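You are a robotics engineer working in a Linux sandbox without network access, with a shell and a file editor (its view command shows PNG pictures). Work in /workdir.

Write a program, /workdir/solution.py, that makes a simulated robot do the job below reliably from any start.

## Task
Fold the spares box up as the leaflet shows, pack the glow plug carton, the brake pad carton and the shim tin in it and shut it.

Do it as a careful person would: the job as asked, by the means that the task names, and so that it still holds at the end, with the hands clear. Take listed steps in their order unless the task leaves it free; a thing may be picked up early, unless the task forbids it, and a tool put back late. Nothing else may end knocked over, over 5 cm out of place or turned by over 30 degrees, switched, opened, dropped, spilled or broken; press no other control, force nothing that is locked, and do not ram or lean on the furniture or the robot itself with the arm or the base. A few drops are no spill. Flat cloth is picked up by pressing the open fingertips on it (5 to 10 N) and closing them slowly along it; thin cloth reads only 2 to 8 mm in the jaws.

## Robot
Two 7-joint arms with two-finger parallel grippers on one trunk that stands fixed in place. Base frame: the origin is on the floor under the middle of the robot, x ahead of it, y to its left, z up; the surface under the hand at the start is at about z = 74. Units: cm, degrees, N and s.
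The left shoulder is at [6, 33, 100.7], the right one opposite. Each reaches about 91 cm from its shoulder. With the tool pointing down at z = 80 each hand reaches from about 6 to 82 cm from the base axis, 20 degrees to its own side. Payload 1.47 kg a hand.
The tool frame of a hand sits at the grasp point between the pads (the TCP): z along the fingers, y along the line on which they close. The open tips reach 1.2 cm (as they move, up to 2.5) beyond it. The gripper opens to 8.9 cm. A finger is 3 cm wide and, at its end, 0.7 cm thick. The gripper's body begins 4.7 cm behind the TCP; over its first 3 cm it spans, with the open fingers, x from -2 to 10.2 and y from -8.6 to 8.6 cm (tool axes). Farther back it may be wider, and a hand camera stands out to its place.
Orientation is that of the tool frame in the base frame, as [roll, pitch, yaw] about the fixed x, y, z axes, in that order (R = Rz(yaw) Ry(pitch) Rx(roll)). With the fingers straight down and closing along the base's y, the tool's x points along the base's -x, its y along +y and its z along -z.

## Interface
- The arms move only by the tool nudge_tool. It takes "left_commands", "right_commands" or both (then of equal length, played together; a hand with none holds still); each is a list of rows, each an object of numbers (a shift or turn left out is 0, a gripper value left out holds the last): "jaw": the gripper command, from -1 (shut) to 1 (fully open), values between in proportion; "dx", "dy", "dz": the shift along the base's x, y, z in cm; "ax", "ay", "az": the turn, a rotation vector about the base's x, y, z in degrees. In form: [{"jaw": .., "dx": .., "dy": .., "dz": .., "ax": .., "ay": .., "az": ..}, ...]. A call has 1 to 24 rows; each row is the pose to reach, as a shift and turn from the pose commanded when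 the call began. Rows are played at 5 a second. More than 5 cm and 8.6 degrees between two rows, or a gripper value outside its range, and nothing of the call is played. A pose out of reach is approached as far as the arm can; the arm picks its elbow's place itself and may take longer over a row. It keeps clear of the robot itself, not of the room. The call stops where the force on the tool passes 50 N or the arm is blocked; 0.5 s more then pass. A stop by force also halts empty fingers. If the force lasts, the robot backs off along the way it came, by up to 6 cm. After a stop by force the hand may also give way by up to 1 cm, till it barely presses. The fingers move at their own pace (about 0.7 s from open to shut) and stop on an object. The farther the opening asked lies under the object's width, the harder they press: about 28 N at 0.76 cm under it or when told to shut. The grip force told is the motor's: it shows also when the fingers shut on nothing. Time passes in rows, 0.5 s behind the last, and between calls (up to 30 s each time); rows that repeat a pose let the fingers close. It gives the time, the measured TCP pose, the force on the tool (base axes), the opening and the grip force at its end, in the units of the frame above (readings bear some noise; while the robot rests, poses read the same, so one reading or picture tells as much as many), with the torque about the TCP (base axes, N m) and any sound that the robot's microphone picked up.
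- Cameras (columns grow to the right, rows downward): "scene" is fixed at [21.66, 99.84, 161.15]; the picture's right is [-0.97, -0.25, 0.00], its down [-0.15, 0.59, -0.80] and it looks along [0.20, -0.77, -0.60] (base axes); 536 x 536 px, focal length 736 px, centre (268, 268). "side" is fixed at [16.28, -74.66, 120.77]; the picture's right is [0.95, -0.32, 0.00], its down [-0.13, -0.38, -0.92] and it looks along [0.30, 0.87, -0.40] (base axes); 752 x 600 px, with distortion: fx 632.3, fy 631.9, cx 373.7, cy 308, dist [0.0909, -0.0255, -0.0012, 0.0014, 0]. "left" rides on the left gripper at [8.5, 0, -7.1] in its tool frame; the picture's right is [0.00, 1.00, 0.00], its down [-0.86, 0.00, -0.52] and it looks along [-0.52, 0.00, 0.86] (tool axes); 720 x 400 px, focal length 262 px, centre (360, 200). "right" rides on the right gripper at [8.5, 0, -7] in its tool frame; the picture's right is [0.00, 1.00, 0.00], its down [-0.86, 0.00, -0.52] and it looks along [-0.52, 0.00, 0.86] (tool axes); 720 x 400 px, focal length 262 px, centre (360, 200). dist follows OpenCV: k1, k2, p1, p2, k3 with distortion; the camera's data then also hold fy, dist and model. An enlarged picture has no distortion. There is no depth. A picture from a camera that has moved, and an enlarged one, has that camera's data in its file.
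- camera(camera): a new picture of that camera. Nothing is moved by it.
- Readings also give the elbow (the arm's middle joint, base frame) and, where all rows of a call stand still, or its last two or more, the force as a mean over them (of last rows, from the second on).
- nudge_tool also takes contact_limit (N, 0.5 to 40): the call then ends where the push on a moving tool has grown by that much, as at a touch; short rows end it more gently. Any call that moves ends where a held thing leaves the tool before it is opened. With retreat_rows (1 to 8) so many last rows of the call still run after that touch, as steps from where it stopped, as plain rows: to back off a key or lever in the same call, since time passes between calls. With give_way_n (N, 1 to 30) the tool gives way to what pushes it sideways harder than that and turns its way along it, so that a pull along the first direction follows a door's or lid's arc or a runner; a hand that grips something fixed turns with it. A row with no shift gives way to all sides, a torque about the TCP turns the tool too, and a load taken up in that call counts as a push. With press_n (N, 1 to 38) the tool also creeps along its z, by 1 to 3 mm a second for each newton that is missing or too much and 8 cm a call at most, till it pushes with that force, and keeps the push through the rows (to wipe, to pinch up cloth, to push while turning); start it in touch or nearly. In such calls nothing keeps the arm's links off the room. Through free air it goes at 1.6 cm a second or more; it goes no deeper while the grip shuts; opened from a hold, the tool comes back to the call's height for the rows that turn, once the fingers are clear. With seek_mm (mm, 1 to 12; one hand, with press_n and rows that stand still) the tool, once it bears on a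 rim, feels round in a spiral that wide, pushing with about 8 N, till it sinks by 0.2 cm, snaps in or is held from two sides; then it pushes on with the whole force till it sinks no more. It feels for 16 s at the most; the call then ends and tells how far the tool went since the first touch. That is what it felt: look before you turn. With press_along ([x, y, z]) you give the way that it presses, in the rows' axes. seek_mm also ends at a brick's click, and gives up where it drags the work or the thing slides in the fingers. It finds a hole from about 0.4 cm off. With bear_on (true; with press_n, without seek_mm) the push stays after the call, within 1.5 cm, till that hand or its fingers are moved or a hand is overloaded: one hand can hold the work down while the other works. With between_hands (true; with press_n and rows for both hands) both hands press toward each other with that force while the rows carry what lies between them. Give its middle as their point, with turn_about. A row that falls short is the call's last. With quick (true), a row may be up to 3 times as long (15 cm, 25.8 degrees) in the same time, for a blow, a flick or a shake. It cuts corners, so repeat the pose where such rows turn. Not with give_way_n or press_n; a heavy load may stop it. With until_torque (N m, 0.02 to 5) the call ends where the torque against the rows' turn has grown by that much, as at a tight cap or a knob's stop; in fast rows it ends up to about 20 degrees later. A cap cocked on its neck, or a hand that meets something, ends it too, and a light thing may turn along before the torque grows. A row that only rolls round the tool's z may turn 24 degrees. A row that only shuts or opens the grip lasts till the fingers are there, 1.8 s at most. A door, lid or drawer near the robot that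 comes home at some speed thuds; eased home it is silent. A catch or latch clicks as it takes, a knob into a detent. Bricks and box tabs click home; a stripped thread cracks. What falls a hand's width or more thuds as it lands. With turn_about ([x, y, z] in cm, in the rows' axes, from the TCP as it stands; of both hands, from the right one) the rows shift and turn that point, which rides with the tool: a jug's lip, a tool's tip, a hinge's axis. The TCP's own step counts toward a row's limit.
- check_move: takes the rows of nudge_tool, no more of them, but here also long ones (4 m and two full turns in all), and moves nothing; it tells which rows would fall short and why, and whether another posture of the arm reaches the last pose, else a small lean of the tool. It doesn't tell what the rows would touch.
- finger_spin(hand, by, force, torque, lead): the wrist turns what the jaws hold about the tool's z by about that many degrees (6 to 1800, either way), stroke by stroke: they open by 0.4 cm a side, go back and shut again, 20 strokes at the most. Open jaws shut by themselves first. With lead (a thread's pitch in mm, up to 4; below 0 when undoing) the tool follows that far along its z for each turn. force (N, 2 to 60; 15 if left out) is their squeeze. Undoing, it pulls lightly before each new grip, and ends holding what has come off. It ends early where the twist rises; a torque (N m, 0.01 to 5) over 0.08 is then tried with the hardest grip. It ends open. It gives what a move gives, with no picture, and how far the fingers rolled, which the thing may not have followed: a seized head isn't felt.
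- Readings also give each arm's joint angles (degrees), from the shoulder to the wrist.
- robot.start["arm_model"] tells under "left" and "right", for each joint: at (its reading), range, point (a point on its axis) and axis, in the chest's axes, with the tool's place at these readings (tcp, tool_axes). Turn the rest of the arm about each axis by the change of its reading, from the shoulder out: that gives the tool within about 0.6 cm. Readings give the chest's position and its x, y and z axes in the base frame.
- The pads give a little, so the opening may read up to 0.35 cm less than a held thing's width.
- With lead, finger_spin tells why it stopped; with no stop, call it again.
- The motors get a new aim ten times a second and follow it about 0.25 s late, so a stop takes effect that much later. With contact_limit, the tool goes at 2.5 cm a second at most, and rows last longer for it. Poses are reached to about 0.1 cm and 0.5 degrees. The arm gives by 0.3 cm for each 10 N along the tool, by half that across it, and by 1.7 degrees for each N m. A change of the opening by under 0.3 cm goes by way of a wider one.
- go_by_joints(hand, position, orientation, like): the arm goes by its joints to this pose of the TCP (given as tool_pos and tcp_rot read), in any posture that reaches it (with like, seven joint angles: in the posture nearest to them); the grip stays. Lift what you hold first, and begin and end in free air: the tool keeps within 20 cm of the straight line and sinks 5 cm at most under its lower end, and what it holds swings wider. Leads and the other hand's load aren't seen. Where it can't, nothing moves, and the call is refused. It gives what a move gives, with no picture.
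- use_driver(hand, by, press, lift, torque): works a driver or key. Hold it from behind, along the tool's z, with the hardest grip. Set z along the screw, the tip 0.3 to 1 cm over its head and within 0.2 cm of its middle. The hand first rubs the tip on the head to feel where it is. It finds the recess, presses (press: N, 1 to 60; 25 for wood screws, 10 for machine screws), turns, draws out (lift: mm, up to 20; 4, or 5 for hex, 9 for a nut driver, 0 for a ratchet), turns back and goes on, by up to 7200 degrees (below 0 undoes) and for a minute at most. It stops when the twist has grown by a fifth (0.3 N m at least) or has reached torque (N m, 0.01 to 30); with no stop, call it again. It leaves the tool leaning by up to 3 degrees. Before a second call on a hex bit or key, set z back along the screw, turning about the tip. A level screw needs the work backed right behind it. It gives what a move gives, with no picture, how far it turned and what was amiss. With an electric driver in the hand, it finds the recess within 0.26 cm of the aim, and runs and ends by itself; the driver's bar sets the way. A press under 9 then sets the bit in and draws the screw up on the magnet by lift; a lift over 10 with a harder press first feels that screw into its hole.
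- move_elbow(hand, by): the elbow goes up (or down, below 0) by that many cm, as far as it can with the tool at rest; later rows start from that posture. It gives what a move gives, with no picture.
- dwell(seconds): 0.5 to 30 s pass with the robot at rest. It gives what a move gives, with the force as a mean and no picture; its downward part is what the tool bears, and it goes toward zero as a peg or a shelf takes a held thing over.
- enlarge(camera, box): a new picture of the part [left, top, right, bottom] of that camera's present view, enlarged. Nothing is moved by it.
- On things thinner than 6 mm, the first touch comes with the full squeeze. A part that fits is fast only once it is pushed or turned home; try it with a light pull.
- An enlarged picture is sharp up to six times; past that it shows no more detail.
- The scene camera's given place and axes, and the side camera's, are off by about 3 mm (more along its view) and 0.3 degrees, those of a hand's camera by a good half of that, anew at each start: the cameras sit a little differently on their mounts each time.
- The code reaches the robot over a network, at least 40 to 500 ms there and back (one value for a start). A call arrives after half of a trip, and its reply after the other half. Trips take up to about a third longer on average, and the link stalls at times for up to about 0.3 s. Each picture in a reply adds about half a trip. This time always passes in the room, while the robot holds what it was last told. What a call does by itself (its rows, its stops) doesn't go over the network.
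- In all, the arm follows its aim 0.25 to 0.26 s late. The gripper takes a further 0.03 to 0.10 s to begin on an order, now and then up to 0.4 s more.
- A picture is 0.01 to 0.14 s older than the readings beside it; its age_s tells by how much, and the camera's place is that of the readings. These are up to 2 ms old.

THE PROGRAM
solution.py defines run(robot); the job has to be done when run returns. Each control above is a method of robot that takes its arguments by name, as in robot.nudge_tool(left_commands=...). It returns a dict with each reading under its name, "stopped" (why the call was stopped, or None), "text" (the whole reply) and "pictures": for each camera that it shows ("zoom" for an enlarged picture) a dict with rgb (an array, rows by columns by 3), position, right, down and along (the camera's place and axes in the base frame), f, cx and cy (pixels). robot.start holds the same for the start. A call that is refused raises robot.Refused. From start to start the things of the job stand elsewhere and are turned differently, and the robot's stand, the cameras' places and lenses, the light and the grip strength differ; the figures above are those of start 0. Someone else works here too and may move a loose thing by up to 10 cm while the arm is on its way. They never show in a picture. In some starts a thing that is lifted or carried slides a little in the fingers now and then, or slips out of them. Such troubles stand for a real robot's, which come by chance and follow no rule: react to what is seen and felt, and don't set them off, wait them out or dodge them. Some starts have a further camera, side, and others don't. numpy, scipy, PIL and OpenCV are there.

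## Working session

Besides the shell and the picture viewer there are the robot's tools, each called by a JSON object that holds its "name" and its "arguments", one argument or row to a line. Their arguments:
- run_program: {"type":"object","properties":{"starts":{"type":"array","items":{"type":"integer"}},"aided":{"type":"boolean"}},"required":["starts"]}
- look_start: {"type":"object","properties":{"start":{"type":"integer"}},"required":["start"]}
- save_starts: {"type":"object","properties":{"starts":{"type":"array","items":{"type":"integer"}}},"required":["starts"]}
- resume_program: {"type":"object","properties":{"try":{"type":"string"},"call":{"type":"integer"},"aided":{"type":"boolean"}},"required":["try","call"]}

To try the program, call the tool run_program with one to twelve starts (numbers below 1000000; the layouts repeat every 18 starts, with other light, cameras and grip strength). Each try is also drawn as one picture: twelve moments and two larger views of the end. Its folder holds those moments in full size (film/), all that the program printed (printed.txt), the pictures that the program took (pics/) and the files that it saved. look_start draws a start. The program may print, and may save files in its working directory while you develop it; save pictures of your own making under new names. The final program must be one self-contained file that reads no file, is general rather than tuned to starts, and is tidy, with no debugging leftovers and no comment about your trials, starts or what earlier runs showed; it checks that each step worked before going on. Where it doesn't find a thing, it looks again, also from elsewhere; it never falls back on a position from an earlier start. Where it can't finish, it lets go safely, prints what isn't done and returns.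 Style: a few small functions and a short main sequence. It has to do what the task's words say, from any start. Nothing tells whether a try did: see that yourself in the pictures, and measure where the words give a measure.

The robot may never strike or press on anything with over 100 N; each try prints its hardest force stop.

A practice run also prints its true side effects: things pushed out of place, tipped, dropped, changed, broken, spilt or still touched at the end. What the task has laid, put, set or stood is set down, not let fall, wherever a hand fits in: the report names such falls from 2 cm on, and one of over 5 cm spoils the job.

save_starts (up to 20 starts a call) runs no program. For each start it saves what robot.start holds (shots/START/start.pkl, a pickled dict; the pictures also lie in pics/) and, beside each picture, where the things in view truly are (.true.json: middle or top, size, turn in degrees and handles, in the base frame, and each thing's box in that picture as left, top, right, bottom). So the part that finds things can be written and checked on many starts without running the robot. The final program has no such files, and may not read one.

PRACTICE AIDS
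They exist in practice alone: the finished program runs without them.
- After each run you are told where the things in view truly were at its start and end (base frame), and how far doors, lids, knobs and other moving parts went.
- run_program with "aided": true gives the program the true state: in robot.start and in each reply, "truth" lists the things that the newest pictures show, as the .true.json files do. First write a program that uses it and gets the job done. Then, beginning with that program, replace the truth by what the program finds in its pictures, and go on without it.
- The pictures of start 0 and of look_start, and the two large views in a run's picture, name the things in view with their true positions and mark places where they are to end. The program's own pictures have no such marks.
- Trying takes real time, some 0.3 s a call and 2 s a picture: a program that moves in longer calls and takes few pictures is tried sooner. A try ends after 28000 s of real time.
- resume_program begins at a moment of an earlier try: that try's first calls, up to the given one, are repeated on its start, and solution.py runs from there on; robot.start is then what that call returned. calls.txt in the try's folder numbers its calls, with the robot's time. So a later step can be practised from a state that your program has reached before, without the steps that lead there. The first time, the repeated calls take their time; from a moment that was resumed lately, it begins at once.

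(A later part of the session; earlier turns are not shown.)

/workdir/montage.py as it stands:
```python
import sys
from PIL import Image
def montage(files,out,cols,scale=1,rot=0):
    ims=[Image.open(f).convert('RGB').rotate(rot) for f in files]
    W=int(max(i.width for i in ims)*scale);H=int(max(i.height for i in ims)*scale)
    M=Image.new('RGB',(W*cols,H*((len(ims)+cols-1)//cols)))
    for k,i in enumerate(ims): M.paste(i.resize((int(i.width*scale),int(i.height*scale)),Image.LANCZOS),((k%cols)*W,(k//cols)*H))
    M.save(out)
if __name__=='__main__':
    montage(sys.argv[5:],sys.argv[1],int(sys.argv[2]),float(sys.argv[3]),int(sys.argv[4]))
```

```bash
cd /workdir && ls && cat lib_dev.py
```

```text
exp.py
lib_018.py
lib_dev.py
montage.py
ortho.py
pics
runs
shots
solution.py
start0
tmp
import numpy as np
from scipy.spatial.transform import Rotation as Ro
np.set_printoptions(precision=2,suppress=True,linewidth=200)
def rot(r): return Ro.from_euler('xyz',r,degrees=True)
DOWN=rot([180,0,180])
def Rz(a): return Ro.from_euler('z',a,degrees=True)
def sind(a): return np.sin(np.radians(a))
def cosd(a): return np.cos(np.radians(a))
HANDS=('left','right'); SIDE={'left':1,'right':-1}; OTHER={'left':'right','right':'left'}
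UP=np.array([0,0,1.])
SHORT={'left side':'LS','right side':'RS','left front ear':'LF','right front ear':'RF','left back ear':'LB','right back ear':'RB','front wall':'FW','wall top':'WT','inner wall':'IW','back wall':'BW','lid':'LID','left lid wing':'LW','right lid wing':'RW','lid flap':'FL'}
def tiplen(w): return float(np.interp(w,[0,2.2,4.44,6.7,8.9],[2.44,2.48,2.36,1.95,1.24]))
# pose = [x,y,z (TCP), yaw, leanx, leany (rotvec deg), gap]
def orient(q): return Ro.from_rotvec([q[4],q[5],0],degrees=True)*Rz(q[3])*DOWN
class Arms:
    def __init__(s,robot):
        s.robot=robot; s.r=robot.start; s.cmd={}; s.T={}; s.dirty={h:True for h in HANDS}
        for h in HANDS:
            s.cmd[h]=np.array([0,0,0,SIDE[h]*150.,0,0,max(0,s.r[h+'_gripper_width'])]); s.sync(h)
            if s.cmd[h][6]<0.2: s.cmd[h][6]=0
        s.note(s.r)
    def note(s,r):
        if 'left_tool_pos' in r: s.r=r
        s.fresh=[]
        for l in r.get('text','').split('\n'):
            if 'heard' in l: print('   ',l)
        for t in r.get('truth',[]): s.T[t['name']]=t; s.fresh.append(t['name'])
        return r
    def meas(s,h): return np.array(s.r[h+'_tool_pos']),rot(s.r[h+'_tcp_rot'])
    def sync(s,h):
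        p,R=s.meas(h); q=s.cmd[h].copy(); q[:3]=p
        ax=-R.apply([0,0,1]); c=np.cross(UP,ax); n=np.linalg.norm(c)
        q[4:6]=c[:2]/max(n,1e-9)*np.degrees(np.arctan2(n,ax[2]))
        yaw=(Ro.from_rotvec([q[4],q[5],0],degrees=True).inv()*R*DOWN.inv()).as_rotvec(degrees=True)[2]
        q[3]+=(yaw-q[3]+180)%360-180; s.cmd[h]=q
    def force(s,h): return np.array(s.r.get(h+'_mean force',s.r[h+'_wrist_force']))
    def angles(s):
        if not hasattr(s,'last'): s.last={}
        now={v:s.T['spares box '+k]['now'] for k,v in SHORT.items() if 'spares box '+k in s.fresh}
        ch={k:v for k,v in now.items() if abs(v-s.last.get(k,0))>1.4}; s.last.update(ch)
        return ' '.join(f'{k}={v:.0f}' for k,v in ch.items())
    def ang(s,v): return s.T['spares box '+{b:a for a,b in SHORT.items()}[v]]['now']
    def boxstr(s):
        b=s.T['spares box']; return f"box {b['centre'][0]},{b['centre'][1]} {b['yaw']:.0f}"+(f" t{b['tilt']}" if b['tilt'] else '')
    def play(s,ways,step=4.0,astep=8.0,**kw):
        hs=list(ways); rows={h:[s.cmd[h]] for h in hs}
        for k in range(len(ways[hs[0]])):
            n=1
            for h in hs:
                d=ways[h][k]-rows[h][-1]
                n=max(n,int(np.ceil(np.linalg.norm(d[:3])/step-1e-6)),int(np.ceil((abs(d[3])+np.linalg.norm(d[4:6]))/astep-1e-6)))
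            for h in hs: rows[h]+=list(np.linspace(rows[h][-1],ways[h][k],n+1)[1:])
        N=len(rows[hs[0]])-1; per=int(np.ceil(N/np.ceil(N/21))) if N>24 or max(abs(rows[h][-1][3]-rows[h][0][3]) for h in hs)>150 else 24
        for k in range(1,N+1,per):
            args={}
            for h in hs:
                q0=s.cmd[h]; L=[]; g=q0[6]
                for q in rows[h][k:k+per]:
                    row=dict(zip(['dx','dy','dz','ax','ay','az'],map(float,[*(q[:3]-q0[:3]),*(orient(q)*orient(q0).inv()).as_rotvec(degrees=True)])))
                    if abs(q[6]-g)>1e-6: row['jaw']=float(np.clip(q[6]/4.45-1,-1,1)); g=q[6]
                    L.append(row)
                args[h+'_commands']=L
            s.note(s.robot.nudge_tool(**args,**kw))
            bad=False
            for h in hs:
                s.cmd[h]=rows[h][k:k+per][-1].copy()
                p,R=s.meas(h); short=[l for l in s.r['text'].split('\n') if 'short by' in l or 'reach' in l]
                if s.r['stopped'] or 'press_n' in kw or short:
                    if short or not ('press_n' in kw or 'contact_limit' in kw): print('SHORT',h,str(s.r['stopped'])[:90],short); bad=True
                    s.sync(h); s.dirty[h]=True
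                elif s.dirty[h] and k+per>N and np.linalg.norm(s.force(h))<2.5: s.sync(h); s.dirty[h]=False
            if s.r['stopped'] or bad: break
        return s.r
    def move(s,h,*qs,**kw):
        r=s.play({h:list(qs)},**kw)
        for i in range(3):
            if r['stopped'] and 'left the tool' in r['stopped']: r=s.play({h:[qs[-1]]},**kw)
        return r
    def shifted(s,h,d): q=s.cmd[h].copy(); q[:3]+=d; return q
    def jaw(s,h,g): q=s.cmd[h].copy(); q[6]=g; return s.move(h,q)
    def cam(s,c): return s.note(s.robot.camera(camera=c))
    def zoom(s,c,P,size):
        if not hasattr(s,'fixed'): s.fixed={}
        pic=s.fixed.get(c) or s.robot.start['pictures'].get(c) if c not in HANDS else None
        if pic is None: pic=s.robot.camera(camera=c)['pictures'][c]; s.fixed[c]=pic
        d=np.array(P)-pic['position']; z=d@pic['along']; x=pic['cx']+pic['f']*(d@pic['right'])/z; y=pic['cy']+pic['f']*(d@pic['down'])/z
        H,W=pic['rgb'].shape[:2]; w=min(size*pic['f']/z/2,W/2); h=w*H/W
        x=np.clip(x,w,W-w); y=np.clip(y,h,H-h)
        return s.note(s.robot.enlarge(camera=c,box=[int(x-w),int(y-h),int(x+w),int(y+h)]))
    def dwell(s,t): return s.note(s.robot.dwell(seconds=t))
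class Box:
    def __init__(s,A):
        b=A.T['spares box']; s.o=np.array([*b['centre'][:2],74.0]); s.a=b['yaw']+90; s.R=Rz(s.a)
    def P(s,*uvw): return s.o+s.R.apply(np.ravel(uvw))
    def D(s,*uvw): return s.R.apply(np.ravel(uvw))
    def loc(s,p): return s.R.inv().apply(np.array(p)-s.o)
    def at(s,uvw,yaw,lean=(0,0),gap=0,off=(0,0,0)):
        """fingertip middle (plus off, box axes before leaning) at uvw; lean = degrees the hand leans toward (u,v)"""
        l=s.D(-lean[1],lean[0],0); q=np.array([0,0,0,yaw+s.a,l[0],l[1],gap])
        q[:3]=s.P(uvw)+Ro.from_rotvec(l,degrees=True).apply(UP*tiplen(gap)-s.D(off)); return q
def log(A,B,h,tag=''):
    p,R=A.meas(h)
    print(tag,h[0],'tip',B.loc(p+R.apply([0,0,tiplen(A.r[h+'_gripper_width'])])),'F',B.R.inv().apply(A.force(h)).round(0),A.angles(),A.boxstr(),'STOP' if A.r['stopped'] else '')

def holdpose(B,h,uvw): return B.at(uvw,SIDE[h]*90,(0,SIDE[h]*31))
def hold(A,B,h,uv,force=30,top=0.3,side=(0,0)):
    A.move(h,holdpose(B,h,(*uv,top+2.0)))
    A.move(h,holdpose(B,h,(*uv,top)),contact_limit=4,step=0.4)
    A.move(h,*[A.cmd[h]]*4,press_n=force*0.6,press_along=[0,0,-1],bear_on=True)
    brace(A,B,h,force,side)
def brace(A,B,h,force,side):
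    for k in range(2):
        q=A.shifted(h,(A.force(h)-B.D(*side,0))*[0.04,0.055,0])
        A.move(h,*[q]*4,press_n=force,press_along=[0,0,-1],bear_on=True)
def tip(A,B,h):
    p,R=A.meas(h); return B.loc(p+R.apply([0,0,tiplen(A.r[h+'_gripper_width'])]))
def settle(A,h,goal,n=2,fmax=25):
    for i in range(n):
        e=goal[:3]-A.meas(h)[0]
        if np.linalg.norm(e)<0.08 or np.linalg.norm(A.force(h))>fmax: break
        q=A.shifted(h,e); A.move(h,q,q)
def lift_edge(A,B,h,hinge,out,L,yaw,amax=48,push=17,lean=0,half=0.65,curl=0,parts=1,release=True,first=None):
    first=first or push
    c=np.array([*hinge,0.15]); n=np.array([*out,0.]); N=B.D(n)
    at=lambda r,w:B.at(c+n*r+UP*(w-0.15),yaw,n[:2]*lean,0,-half*n)
    A.move(h,at(L+0.6,2.5),at(L+0.6,0.7))
    A.move(h,at(L+0.6,-0.3),contact_limit=4,step=0.2)
    A.dirty[h]=False
    q=A.shifted(h,-UP*0.12); A.move(h,q,q)
    A.move(h,A.shifted(h,-N*(0.6+first/30)),step=0.15)
    for i in range(4):
        f=A.force(h)@N
        if f>first-1.5: break
        q=A.shifted(h,-N*min(0.6,(first-f)/16)); A.move(h,q,q,step=0.15)
    log(A,B,h,'edge')
    p=A.meas(h)[0]; give=(p-A.cmd[h][:3])@N; q0=A.cmd[h].copy(); q0[:3]+=N*give; q0[2]=p[2]
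    def arc(a,k=1):
        r=L-curl*a; g=give*np.interp(a,[0,20],[1,push/first])
        q=q0.copy(); q[:3]+=N*(r*cosd(a)-L-k*g*cosd(a))+UP*(r-k*push*0.028)*sind(a); return q
    for part in np.array_split(np.r_[0,1,2,4,np.linspace(6,amax,15)],parts):
        A.move(h,*[arc(a) for a in part]); log(A,B,h,f'lift {part[-1]:.0f} give {give:.2f}')
    ok=np.linalg.norm(A.force(h))>push*0.4
    if release:
        q=arc(amax,0); q1=q.copy(); q1[:3]+=N*0.6+UP*0.3; q2=q.copy(); q2[:3]+=N*(L*(1-cosd(amax))+curl*amax+1.2)+UP*0.3
        A.move(h,q1,q2,step=1); log(A,B,h,'rel')
    return ok
def overfold(A,B,h,hinge,out,L,yaw,amax,wait=8,r=None):
    c=np.array([*hinge,0.15]); n=np.array([*out,0.]); r=r or L-0.8
    def at(x,w,lean): return B.at(c+n*x+UP*(w-0.15),yaw,n[:2]*lean,0,-0.65*n)
    def arc(a): return at(r*cosd(a)+0.15*sind(a),0.15+r*sind(a)-0.15*cosd(a),np.interp(a,[20,60],[10,15]))
    A.move(h,at(L+0.8,0.4,10),at(L-0.3,0.4,10),*[arc(a) for a in np.linspace(20,amax,12)],arc(amax),arc(amax)); log(A,B,h,'max')
    settle(A,h,arc(amax)); log(A,B,h,'max')
    A.dwell(wait)
    A.move(h,*[at(r*cosd(a)+0.4,r*sind(a)+0.4,15) for a in np.arange(amax-10,80,-15)],at(2.2,r+0.3,15),at(2.5,7,15)); log(A,B,h,'back')
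FINGER=np.array([(1.55,0),(1.55,-0.65),(0.8,-1.3),(-0.8,-1.3),(-1.55,-0.65),(-1.55,0)])
def fold_ear(A,B,h,end,amax,wait=1):
    s=SIDE[h]; c=np.array([6.8*end,7.6*s]); F=FINGER*[1,s]
    def at(a,gap,w=1.4,r=3.6,clear=0):
        e=np.array([end*cosd(a),-s*sind(a)]); n=np.array([end*sind(a),s*cosd(a)])
        k=np.exp(-(F@n)*4); p=k@F/k.sum()
        pad=c+e*(r-p@e)+n*(0.15+clear-(F@n).min())
        if gap is None: gap=7.8-s*pad[1]
        return B.at((pad[0],pad[1]+s*gap/2,w),s*180,gap=gap)
    A.move(h,at(0,5.5,7,clear=2),at(0,5.5,clear=2),*[at(a,5.5) for a in np.linspace(0,115,12)]); log(A,B,h,'ear')
    A.move(h,at(120,4.6),at(125,3.9),*[at(a,None) for a in np.linspace(130,amax,4)]); log(A,B,h,'pinch')
    A.dwell(wait)
    A.move(h,at(130,4),at(110,5.5),at(95,5.5),at(80,5.5),at(75,5.5,7)); log(A,B,h,'back')
def swap(A,B,h,tip,uv,force=30):
    """h becomes the worker, the other hand the holder"""
    s=SIDE[h]; o=OTHER[h]
    A.move(h,A.shifted(h,UP*8))
    A.play({h:[B.at(tip,s*180)],o:[holdpose(B,o,(*uv,8))]})
    hold(A,B,o,uv,force); log(A,B,o,'hold')
def raise_front(A,B,h):
    s=SIDE[h]
    def lead(u,w,lean): return B.at((u,0,w),s*180,(-lean,0),0,(1.55,0,0))
    A.move(h,lead(-17.2,4.5,6),lead(-17.2,0.45,6))
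    for ps in [[(-15,0.45,6),(-13.3,0.55,8)],[(-12.4,0.6,8)],[(-11.6,1.2,10)],[(-10.7,1.9,12)],[(-9.3,2.7,12)],[(-8,3.2,10),(-6.9,3.4,8)]]:
        A.move(h,*[lead(*p) for p in ps],lead(*ps[-1]),step=0.5); log(A,B,h,'raise')
    A.dwell(5)
    A.move(h,lead(-9,3.6,10),lead(-13,5,15)); log(A,B,h,'back')
def roll(A,B,h):
    s=SIDE[h]
    def lead(u,w,lean=15): return B.at((u,0,w),s*90,(-lean,0),0,(0.65,0,0))
    A.move(h,lead(-13,5))
    for ps in [[(-10.5,5.2),(-7.5,6.1)],[(-6,6.4)],[(-4.6,6.1)],[(-3.3,5.0)],[(-3.1,3.8)],[(-3.3,2.7)]]:
        A.move(h,*[lead(*p) for p in ps],lead(*ps[-1]),step=0.5); log(A,B,h,'roll')
        if np.linalg.norm(A.force(h))>30 or A.r['stopped']: break
    A.dwell(5)
    A.move(h,lead(-3.5,5),lead(-5,7),lead(-8,8.5)); log(A,B,h,'back')
def front(A,B,h):
    s=SIDE[h]
    def at(u,w,lean,gap): return B.at((u,0,w),s*90,(-lean,0),gap,(-gap/2,0,0))
    A.move(h,at(-11.3,8,22,6),at(-11.3,2.6,22,6))
    for ps in [[(-9.5,2.9,22,6),(-8.3,3.5,24,6)],[(-7.1,3.9,26,6)],[(-7.1,3.9,27,4)],
              [(-7.1,3.2,18,3.6)],[(-7.2,2.3,8,3)],[(-7.2,1.8,0,2.2)],[(-7.25,1.6,0,1.4)],[(-6.8,1.4,0,0)],[(-6.8,0.6,0,0)]]:
        A.move(h,*[at(*p) for p in ps],at(*ps[-1]),step=0.5); log(A,B,h,'fw')
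        if np.linalg.norm(A.force(h))>30 or A.r['stopped']: break
    A.move(h,at(-8.3,1.6,0,3),at(-8.3,8,0,3)); log(A,B,h,'end')
def liftoff(A,h,d=3.5):
    A.move(h,A.shifted(h,UP*d)); A.sync(h); A.dirty[h]=False
def adopt(A,h,yaw,gap):
    A.cmd[h][6]=gap; A.cmd[h][3]=yaw+(A.cmd[h][3]-yaw+180)%360-180; A.dirty[h]=False
def pack(A,B,h,name,uv,width,dyaw=0):
    t=A.T[name]; s=SIDE[h]; c=t['centre']; yaw=t['yaw']+90 if 'tin' not in name else s*90
    yaw=s*110+(yaw-s*110+90)%180-90
    z=74.35+tiplen(width); q=lambda dz,g:np.array([c[0],c[1],z+dz,yaw,0,0,g])
    A.move(h,q(9,width+2.2),q(0,width+2.2)); A.jaw(h,0); A.move(h,q(9,0)); print(name,A.r[h+'_gripper_width'],A.dwell(1)['text'].split('\n')[0],A.force(h))
    p=lambda dz,g:np.array([*B.P(*uv,0)[:2],z+0.3+dz,B.a+s*90+dyaw,0,0,g])
    A.move(h,p(9,0),p(0.5,0)); A.move(h,p(-0.3,0),contact_limit=4,step=0.3); A.jaw(h,width+0.9); liftoff(A,h,9)
def frame(B,tip,U,X,gap,yaw,off=(0,0,0)):
    """tip middle at tip (box axes) less off (tool axes), hand rising along U, camera toward X"""
    z=-B.D(U)/np.linalg.norm(U); x=B.D(X)-z*(B.D(X)@z); x/=np.linalg.norm(x); R=Ro.from_matrix(np.c_[x,np.cross(z,x),z])
    c=np.cross(UP,-z); n=np.linalg.norm(c); l=c[:2]/max(n,1e-9)*np.degrees(np.arctan2(n,-z[2]))
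    y=(Ro.from_rotvec([*l,0],degrees=True).inv()*R*DOWN.inv()).as_rotvec(degrees=True)[2]; yaw+=B.a
    return np.array([*(B.P(tip)-z*tiplen(gap)-R.apply(off)),yaw+(y-yaw+180)%360-180,*l,gap])
def lidframe(bw,lid):
    e=bw+lid; return np.array([7.15+4.35*cosd(bw),0,0.15+4.35*sind(bw)]),np.array([cosd(e),0,sind(e)]),np.array([-sind(e),0,cosd(e)])
def wingpose(B,h,bw,lid,th,gap,up=0,tau=20):
    H,a,n=lidframe(bw,lid); o=np.array([0,SIDE[h],0]); d=o*cosd(th)+n*sind(th); U=a*cosd(tau)+d*sind(tau)
    return frame(B,H+o*7.15+a*8+d*2.4+U*up,U,-d,gap,SIDE[h]*(90+th))
def squeezepose(B,h,bw,lid,v,back,s=9.5,toe=7):
    H,a,n=lidframe(bw,lid); o=np.array([0,SIDE[h],0]); X=np.array([cosd(back),0,-sind(back)])*cosd(toe)+o*sind(toe)
    up=np.array([sind(back),0,cosd(back)]); U=up*cosd(35)+np.cross(X,up)*-SIDE[h]*sind(35)
    return frame(B,H+a*s+o*v,U,X,0,SIDE[h]*180,(1.2,0.65*SIDE[h],0))
def vpose(B,h,bw,lid,v,s=9,a0=35,gap=3,lift=0):
    """upper fingertip on the lid's outer face, lower one at |v| beside the wing"""
    H,a,n=lidframe(bw,lid); o=np.array([0,SIDE[h],0]); X=np.array([cosd(a0),0,-sind(a0)]); m=np.array([sind(a0),0,cosd(a0)])
    U=(m+o)/2**.5; Y=(m-o)/2**.5
    p=H+a*s-n*(0.15+1.55*abs(X@n)+lift)+o*(v-gap/2**.5)
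    return frame(B,p-Y*gap/2,U,X,gap,SIDE[h]*180)
def rearpose(B,h,alpha,back=0,up=0,v=3,gap=6.5):
    """front fingertip on the lid, rear finger behind the back wall"""
    lean=38; U=np.array([sind(lean),0,cosd(lean)]); Y=np.array([-cosd(lean),0,sind(lean)])
    p=np.array([7.3,SIDE[h]*v,0]); front=p+Y*gap; p[2]=4.5+(7.15-front[0])*np.tan(np.radians(alpha))+0.16-front[2]
    return frame(B,p+Y*gap/2+[back,0,up],U,[0,SIDE[h],0],gap,SIDE[h]*270)
def flappos(alpha,fl,r):
    E=np.array([7.15-13.1*cosd(alpha),0,4.5+13.1*sind(alpha)]); b=fl-alpha
    return E+r*np.array([-cosd(b),0,-sind(b)])+0.15*np.array([-sind(b),0,cosd(b)])
```

```bash
cd /workdir && cat exp.py; ls runs | tail -10
```

```text
def run(robot):
    A=Arms(robot); A.cam('left'); A.cam('side'); B=Box(A)
    adopt(A,'left',94,0); adopt(A,'right',-86,0); h='right'; o='left'
    def lg(t=''):
        A.cam('side'); log(A,B,h,t+' '+str(tip(A,B,o))+str(B.R.inv().apply(A.force(o)).round(0)))
    A.move(h,A.shifted(h,B.D(-3,0,0)),step=1); lg('off')
    top=lambda al,s=4.5: B.at((7.15-s*cosd(al),1,4.65+s*sind(al)),90,(10,20),0,(0.65,0,-0.55))
    A.move(o,A.shifted(o,B.D(1.5,0,0)),A.shifted(o,B.D(1.5,0,6)),top(55)); 
    for al in (32,26,22,18,14): A.move(o,top(al),top(al),step=0.4); lg(f'top {al}')
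    al=90-A.ang('LID')
    face=lambda al,fl,r: B.at(flappos(al,fl,r),-90,(-20,0),0,(0.65,0,0))
    q=face(al,60,2.2); q[:3]+=B.D(-1,0,0); A.move(h,q)
    for fl in (80,100): q=face(al,fl,2.2); q[:3]+=B.D(0.15,0,0); A.move(h,q,q,step=0.4); lg(f'face {fl}')
    A.zoom('side',B.P(0,0,6),36)
    for al in (10,5,0): A.move(o,top(al),top(al),step=0.4); lg(f'top {al}')
    A.move(h,A.shifted(h,B.D(-3,0,3)),B.at((-8,-16,10),-90)); lg('off')
    A.move(o,A.shifted(o,UP*4)); lg('off')
    A.move(o,B.at((-4,0,9),90)); A.move(o,B.at((-4,0,4),90),contact_limit=10,step=0.4); lg('press'); liftoff(A,o,8); A.dwell(20); lg('end')
    A.zoom('side',B.P(0,0,6),36)
031_start0
032_start0
033_start0
034_start0
035_start0
036_start0
037_start0
038_start0
039_start0
040_start0
```

```bash
cd /workdir && cat runs/040_start0/printed.txt | tail -30; ls runs/040_start0 runs/040_start0/pics | head -60; cat runs/039_start0/printed.txt | tail -30; ls runs/039_start0
```

```text
off [8.53 0.03 2.92][ 1.  0. -0.] r tip [-9.02 -0.27  6.24] F [-1.  1. -0.] LS=89 RF=90 RB=90 FW=89 WT=89 IW=90 BW=86 LID=60 LW=86 RW=87 FL=54 box 36.7,-3.7 -87 
top 32 [2.84 1.25 7.74][-1. -1.  3.] r tip [-8.99 -0.26  6.25] F [-0.  0.  0.] BW=88 LID=62 box 36.7,-3.7 -87 
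top 26 [2.57 1.24 7.49][ 0. -1.  5.] r tip [-9.03 -0.26  6.23] F [-1.  0. -1.] LID=63 box 36.7,-3.7 -87 
top 22 [2.57 1.23 7.45][1. 1. 8.] r tip [-9.05 -0.28  6.21] F [-2. -0. -1.]  box 36.7,-3.7 -87 
top 18 [2.61 1.22 7.34][ 2.  1. 11.] r tip [-9.15 -0.31  6.16] F [-3.  0. -1.] LID=65 FL=49 box 36.7,-3.8 -87 
top 14 [2.72 1.23 7.19][ 4. -0. 14.] r tip [-9.26 -0.34  6.09] F [-5. -1. -2.] BW=86 LID=69 FL=42 box 36.7,-3.8 -86 
face 80 [2.36 1.25 6.58][ 3. -2.  3.] r tip [-6.88  0.03  7.21] F [-3. -0.  1.] LID=76 FL=-49 box 36.7,-3.7 -87 
face 100 [2.38 1.35 6.51][4. 0. 3.] r tip [-6.25 -0.01  6.81] F [-5. -1.  1.] LID=79 FL=-55 box 37.2,-3.6 -86 
top 10 [2.38 1.34 6.47][1. 2. 8.] r tip [-6.22 -0.02  6.76] F [-3. -1.  0.] RS=89 box 37.2,-3.6 -86 
top 5 [2.41 1.27 6.35][ 0.  3. 13.] r tip [-6.24 -0.12  6.62] F [-2. -2. -3.] LID=81 FL=-57 box 37.2,-3.7 -85 
top 0 [2.43 1.21 6.2 ][ 1.  4. 17.] r tip [-6.34 -0.15  6.5 ] F [-3. -2. -4.]  box 37.3,-3.8 -85 
off [1.95 1.24 5.44][-1.  0.  4.] r tip [ -8.06 -16.07   9.97] F [-1. -0.  0.] BW=91 LID=86 FL=-12 box 37.3,-3.8 -85 
off [2.05 1.17 9.23][ 1.  0. -1.] r tip [ -8.05 -16.1    9.96] F [ 0.  0. -0.]  box 37.3,-3.8 -85 
press [-4.09 -0.01  4.75][0. 0. 1.] r tip [ -8.05 -16.08   9.97] F [ 0. -0.  0.] LID=89 FL=-16 box 37.3,-3.8 -85 STOP
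end [-4.12  0.19 12.79][-0. -0. -0.] r tip [ -8.04 -16.07   9.97] F [-0. -0. -0.] FL=-12 box 37.3,-3.8 -85 
runs/040_start0:
calls.txt
film
film.png
pics
printed.txt
solution.py

runs/040_start0/pics:
316_zoom.json
316_zoom.png
317_left.json
317_left.png
318_side.json
318_side.png
320_side.json
320_side.png
323_side.json
323_side.png
325_side.json
325_side.png
328_side.json
328_side.png
330_side.json
330_side.png
332_side.json
332_side.png
335_side.json
335_side.png
337_side.json
337_side.png
338_side.json
338_side.png
339_zoom.json
339_zoom.png
341_side.json
341_side.png
343_side.json
343_side.png
345_side.json
345_side.png
347_side.json
347_side.png
349_side.json
349_side.png
352_side.json
352_side.png
356_side.json
356_side.png
357_zoom.json
357_zoom.png
down [0. 0. 1.] r tip [-1.52 -6.87  7.65] F [2. 0. 2.] LS=89 RS=90 RF=90 LB=90 RB=90 WT=89 BW=91 LID=61 LW=87 RW=87 box 36.6,-3.6 -87 
off [0. 0. 0.] r tip [-0.06 -9.86 11.41] F [ 0. -0.  1.]  box 36.5,-3.7 -87 
10s [0. 0. 0.] r tip [-0.08 -9.85 11.4 ] F [ 0. -0. -0.]  box 36.5,-3.7 -87 
28.799999999999997 [-7.28  0.   12.6 ]
edge [ 9.  0. -3.] r tip [-8.76  0.15 11.96] F [-12.  -1.   7.] FW=89 IW=90 FL=2 box 37.6,-3.4 -87 
(27.799999999999997, 12, 15) [14. -0. -6.] r tip [-8.81  0.07 11.09] F [-15.  -1.   8.] BW=88 LID=64 FL=15 box 37.7,-3.4 -86 
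(26.799999999999997, 25, 15) [ 6.  1. -2.] r tip [-8.72  0.05  9.91] F [-4. -1.  1.] BW=86 LID=61 FL=56 box 37.1,-3.5 -87 
(26.799999999999997, 45, 10) [ 3.  0. -0.] r tip [-8.49  0.05  8.74] F [-4. -1.  1.] FL=70 box 36.9,-3.6 -87 
(26.799999999999997, 70, 0) [2. 0. 0.] r tip [-7.62  0.19  7.26] F [-3. -0.  1.] FL=87 box 36.8,-3.6 -87 
(26.799999999999997, 90, -5) [ 2. -0. -1.] r tip [-6.53  0.06  6.46] F [-3.  0.  2.] FL=104 box 36.8,-3.7 -87 
calls.txt
film
film.png
pics
printed.txt
solution.py
```

View /workdir/start0/pics/000_scene.png

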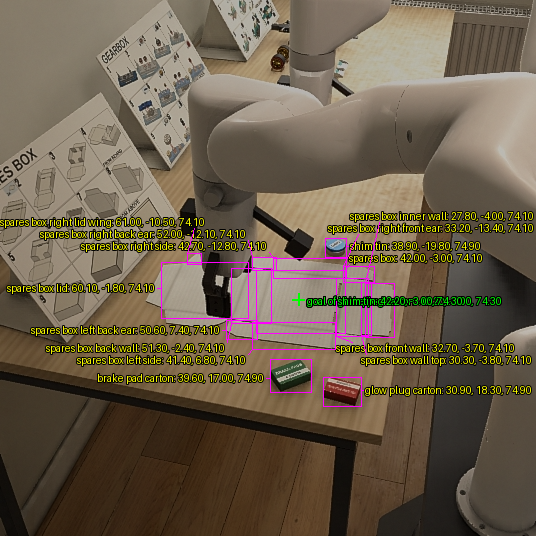

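View /workdir/start0/pics/000_side.png

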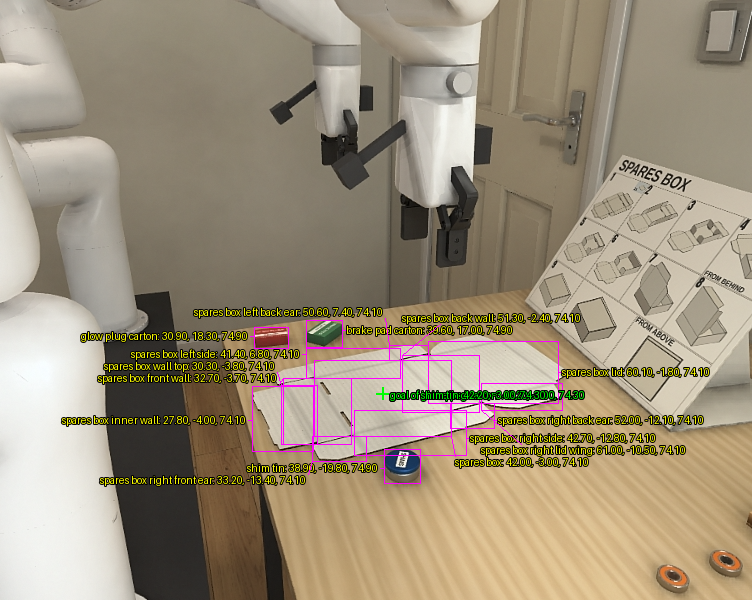

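```bash
cd /workdir && python3 montage.py tmp/m.png 3 0.6 0 runs/040_start0/pics/316_zoom.png runs/040_start0/pics/339_zoom.png runs/040_start0/pics/357_zoom.png; tail -12 runs/039_start0/calls.txt
```

```text
256 414.7 s nudge_tool
257 414.8 s camera
258 416.4 s nudge_tool
259 416.5 s camera
260 418.4 s nudge_tool
261 418.5 s camera
262 420.3 s nudge_tool
263 420.4 s camera
264 422.1 s nudge_tool
265 422.2 s camera
266 422.3 s camera
267 422.5 s enlarge
```

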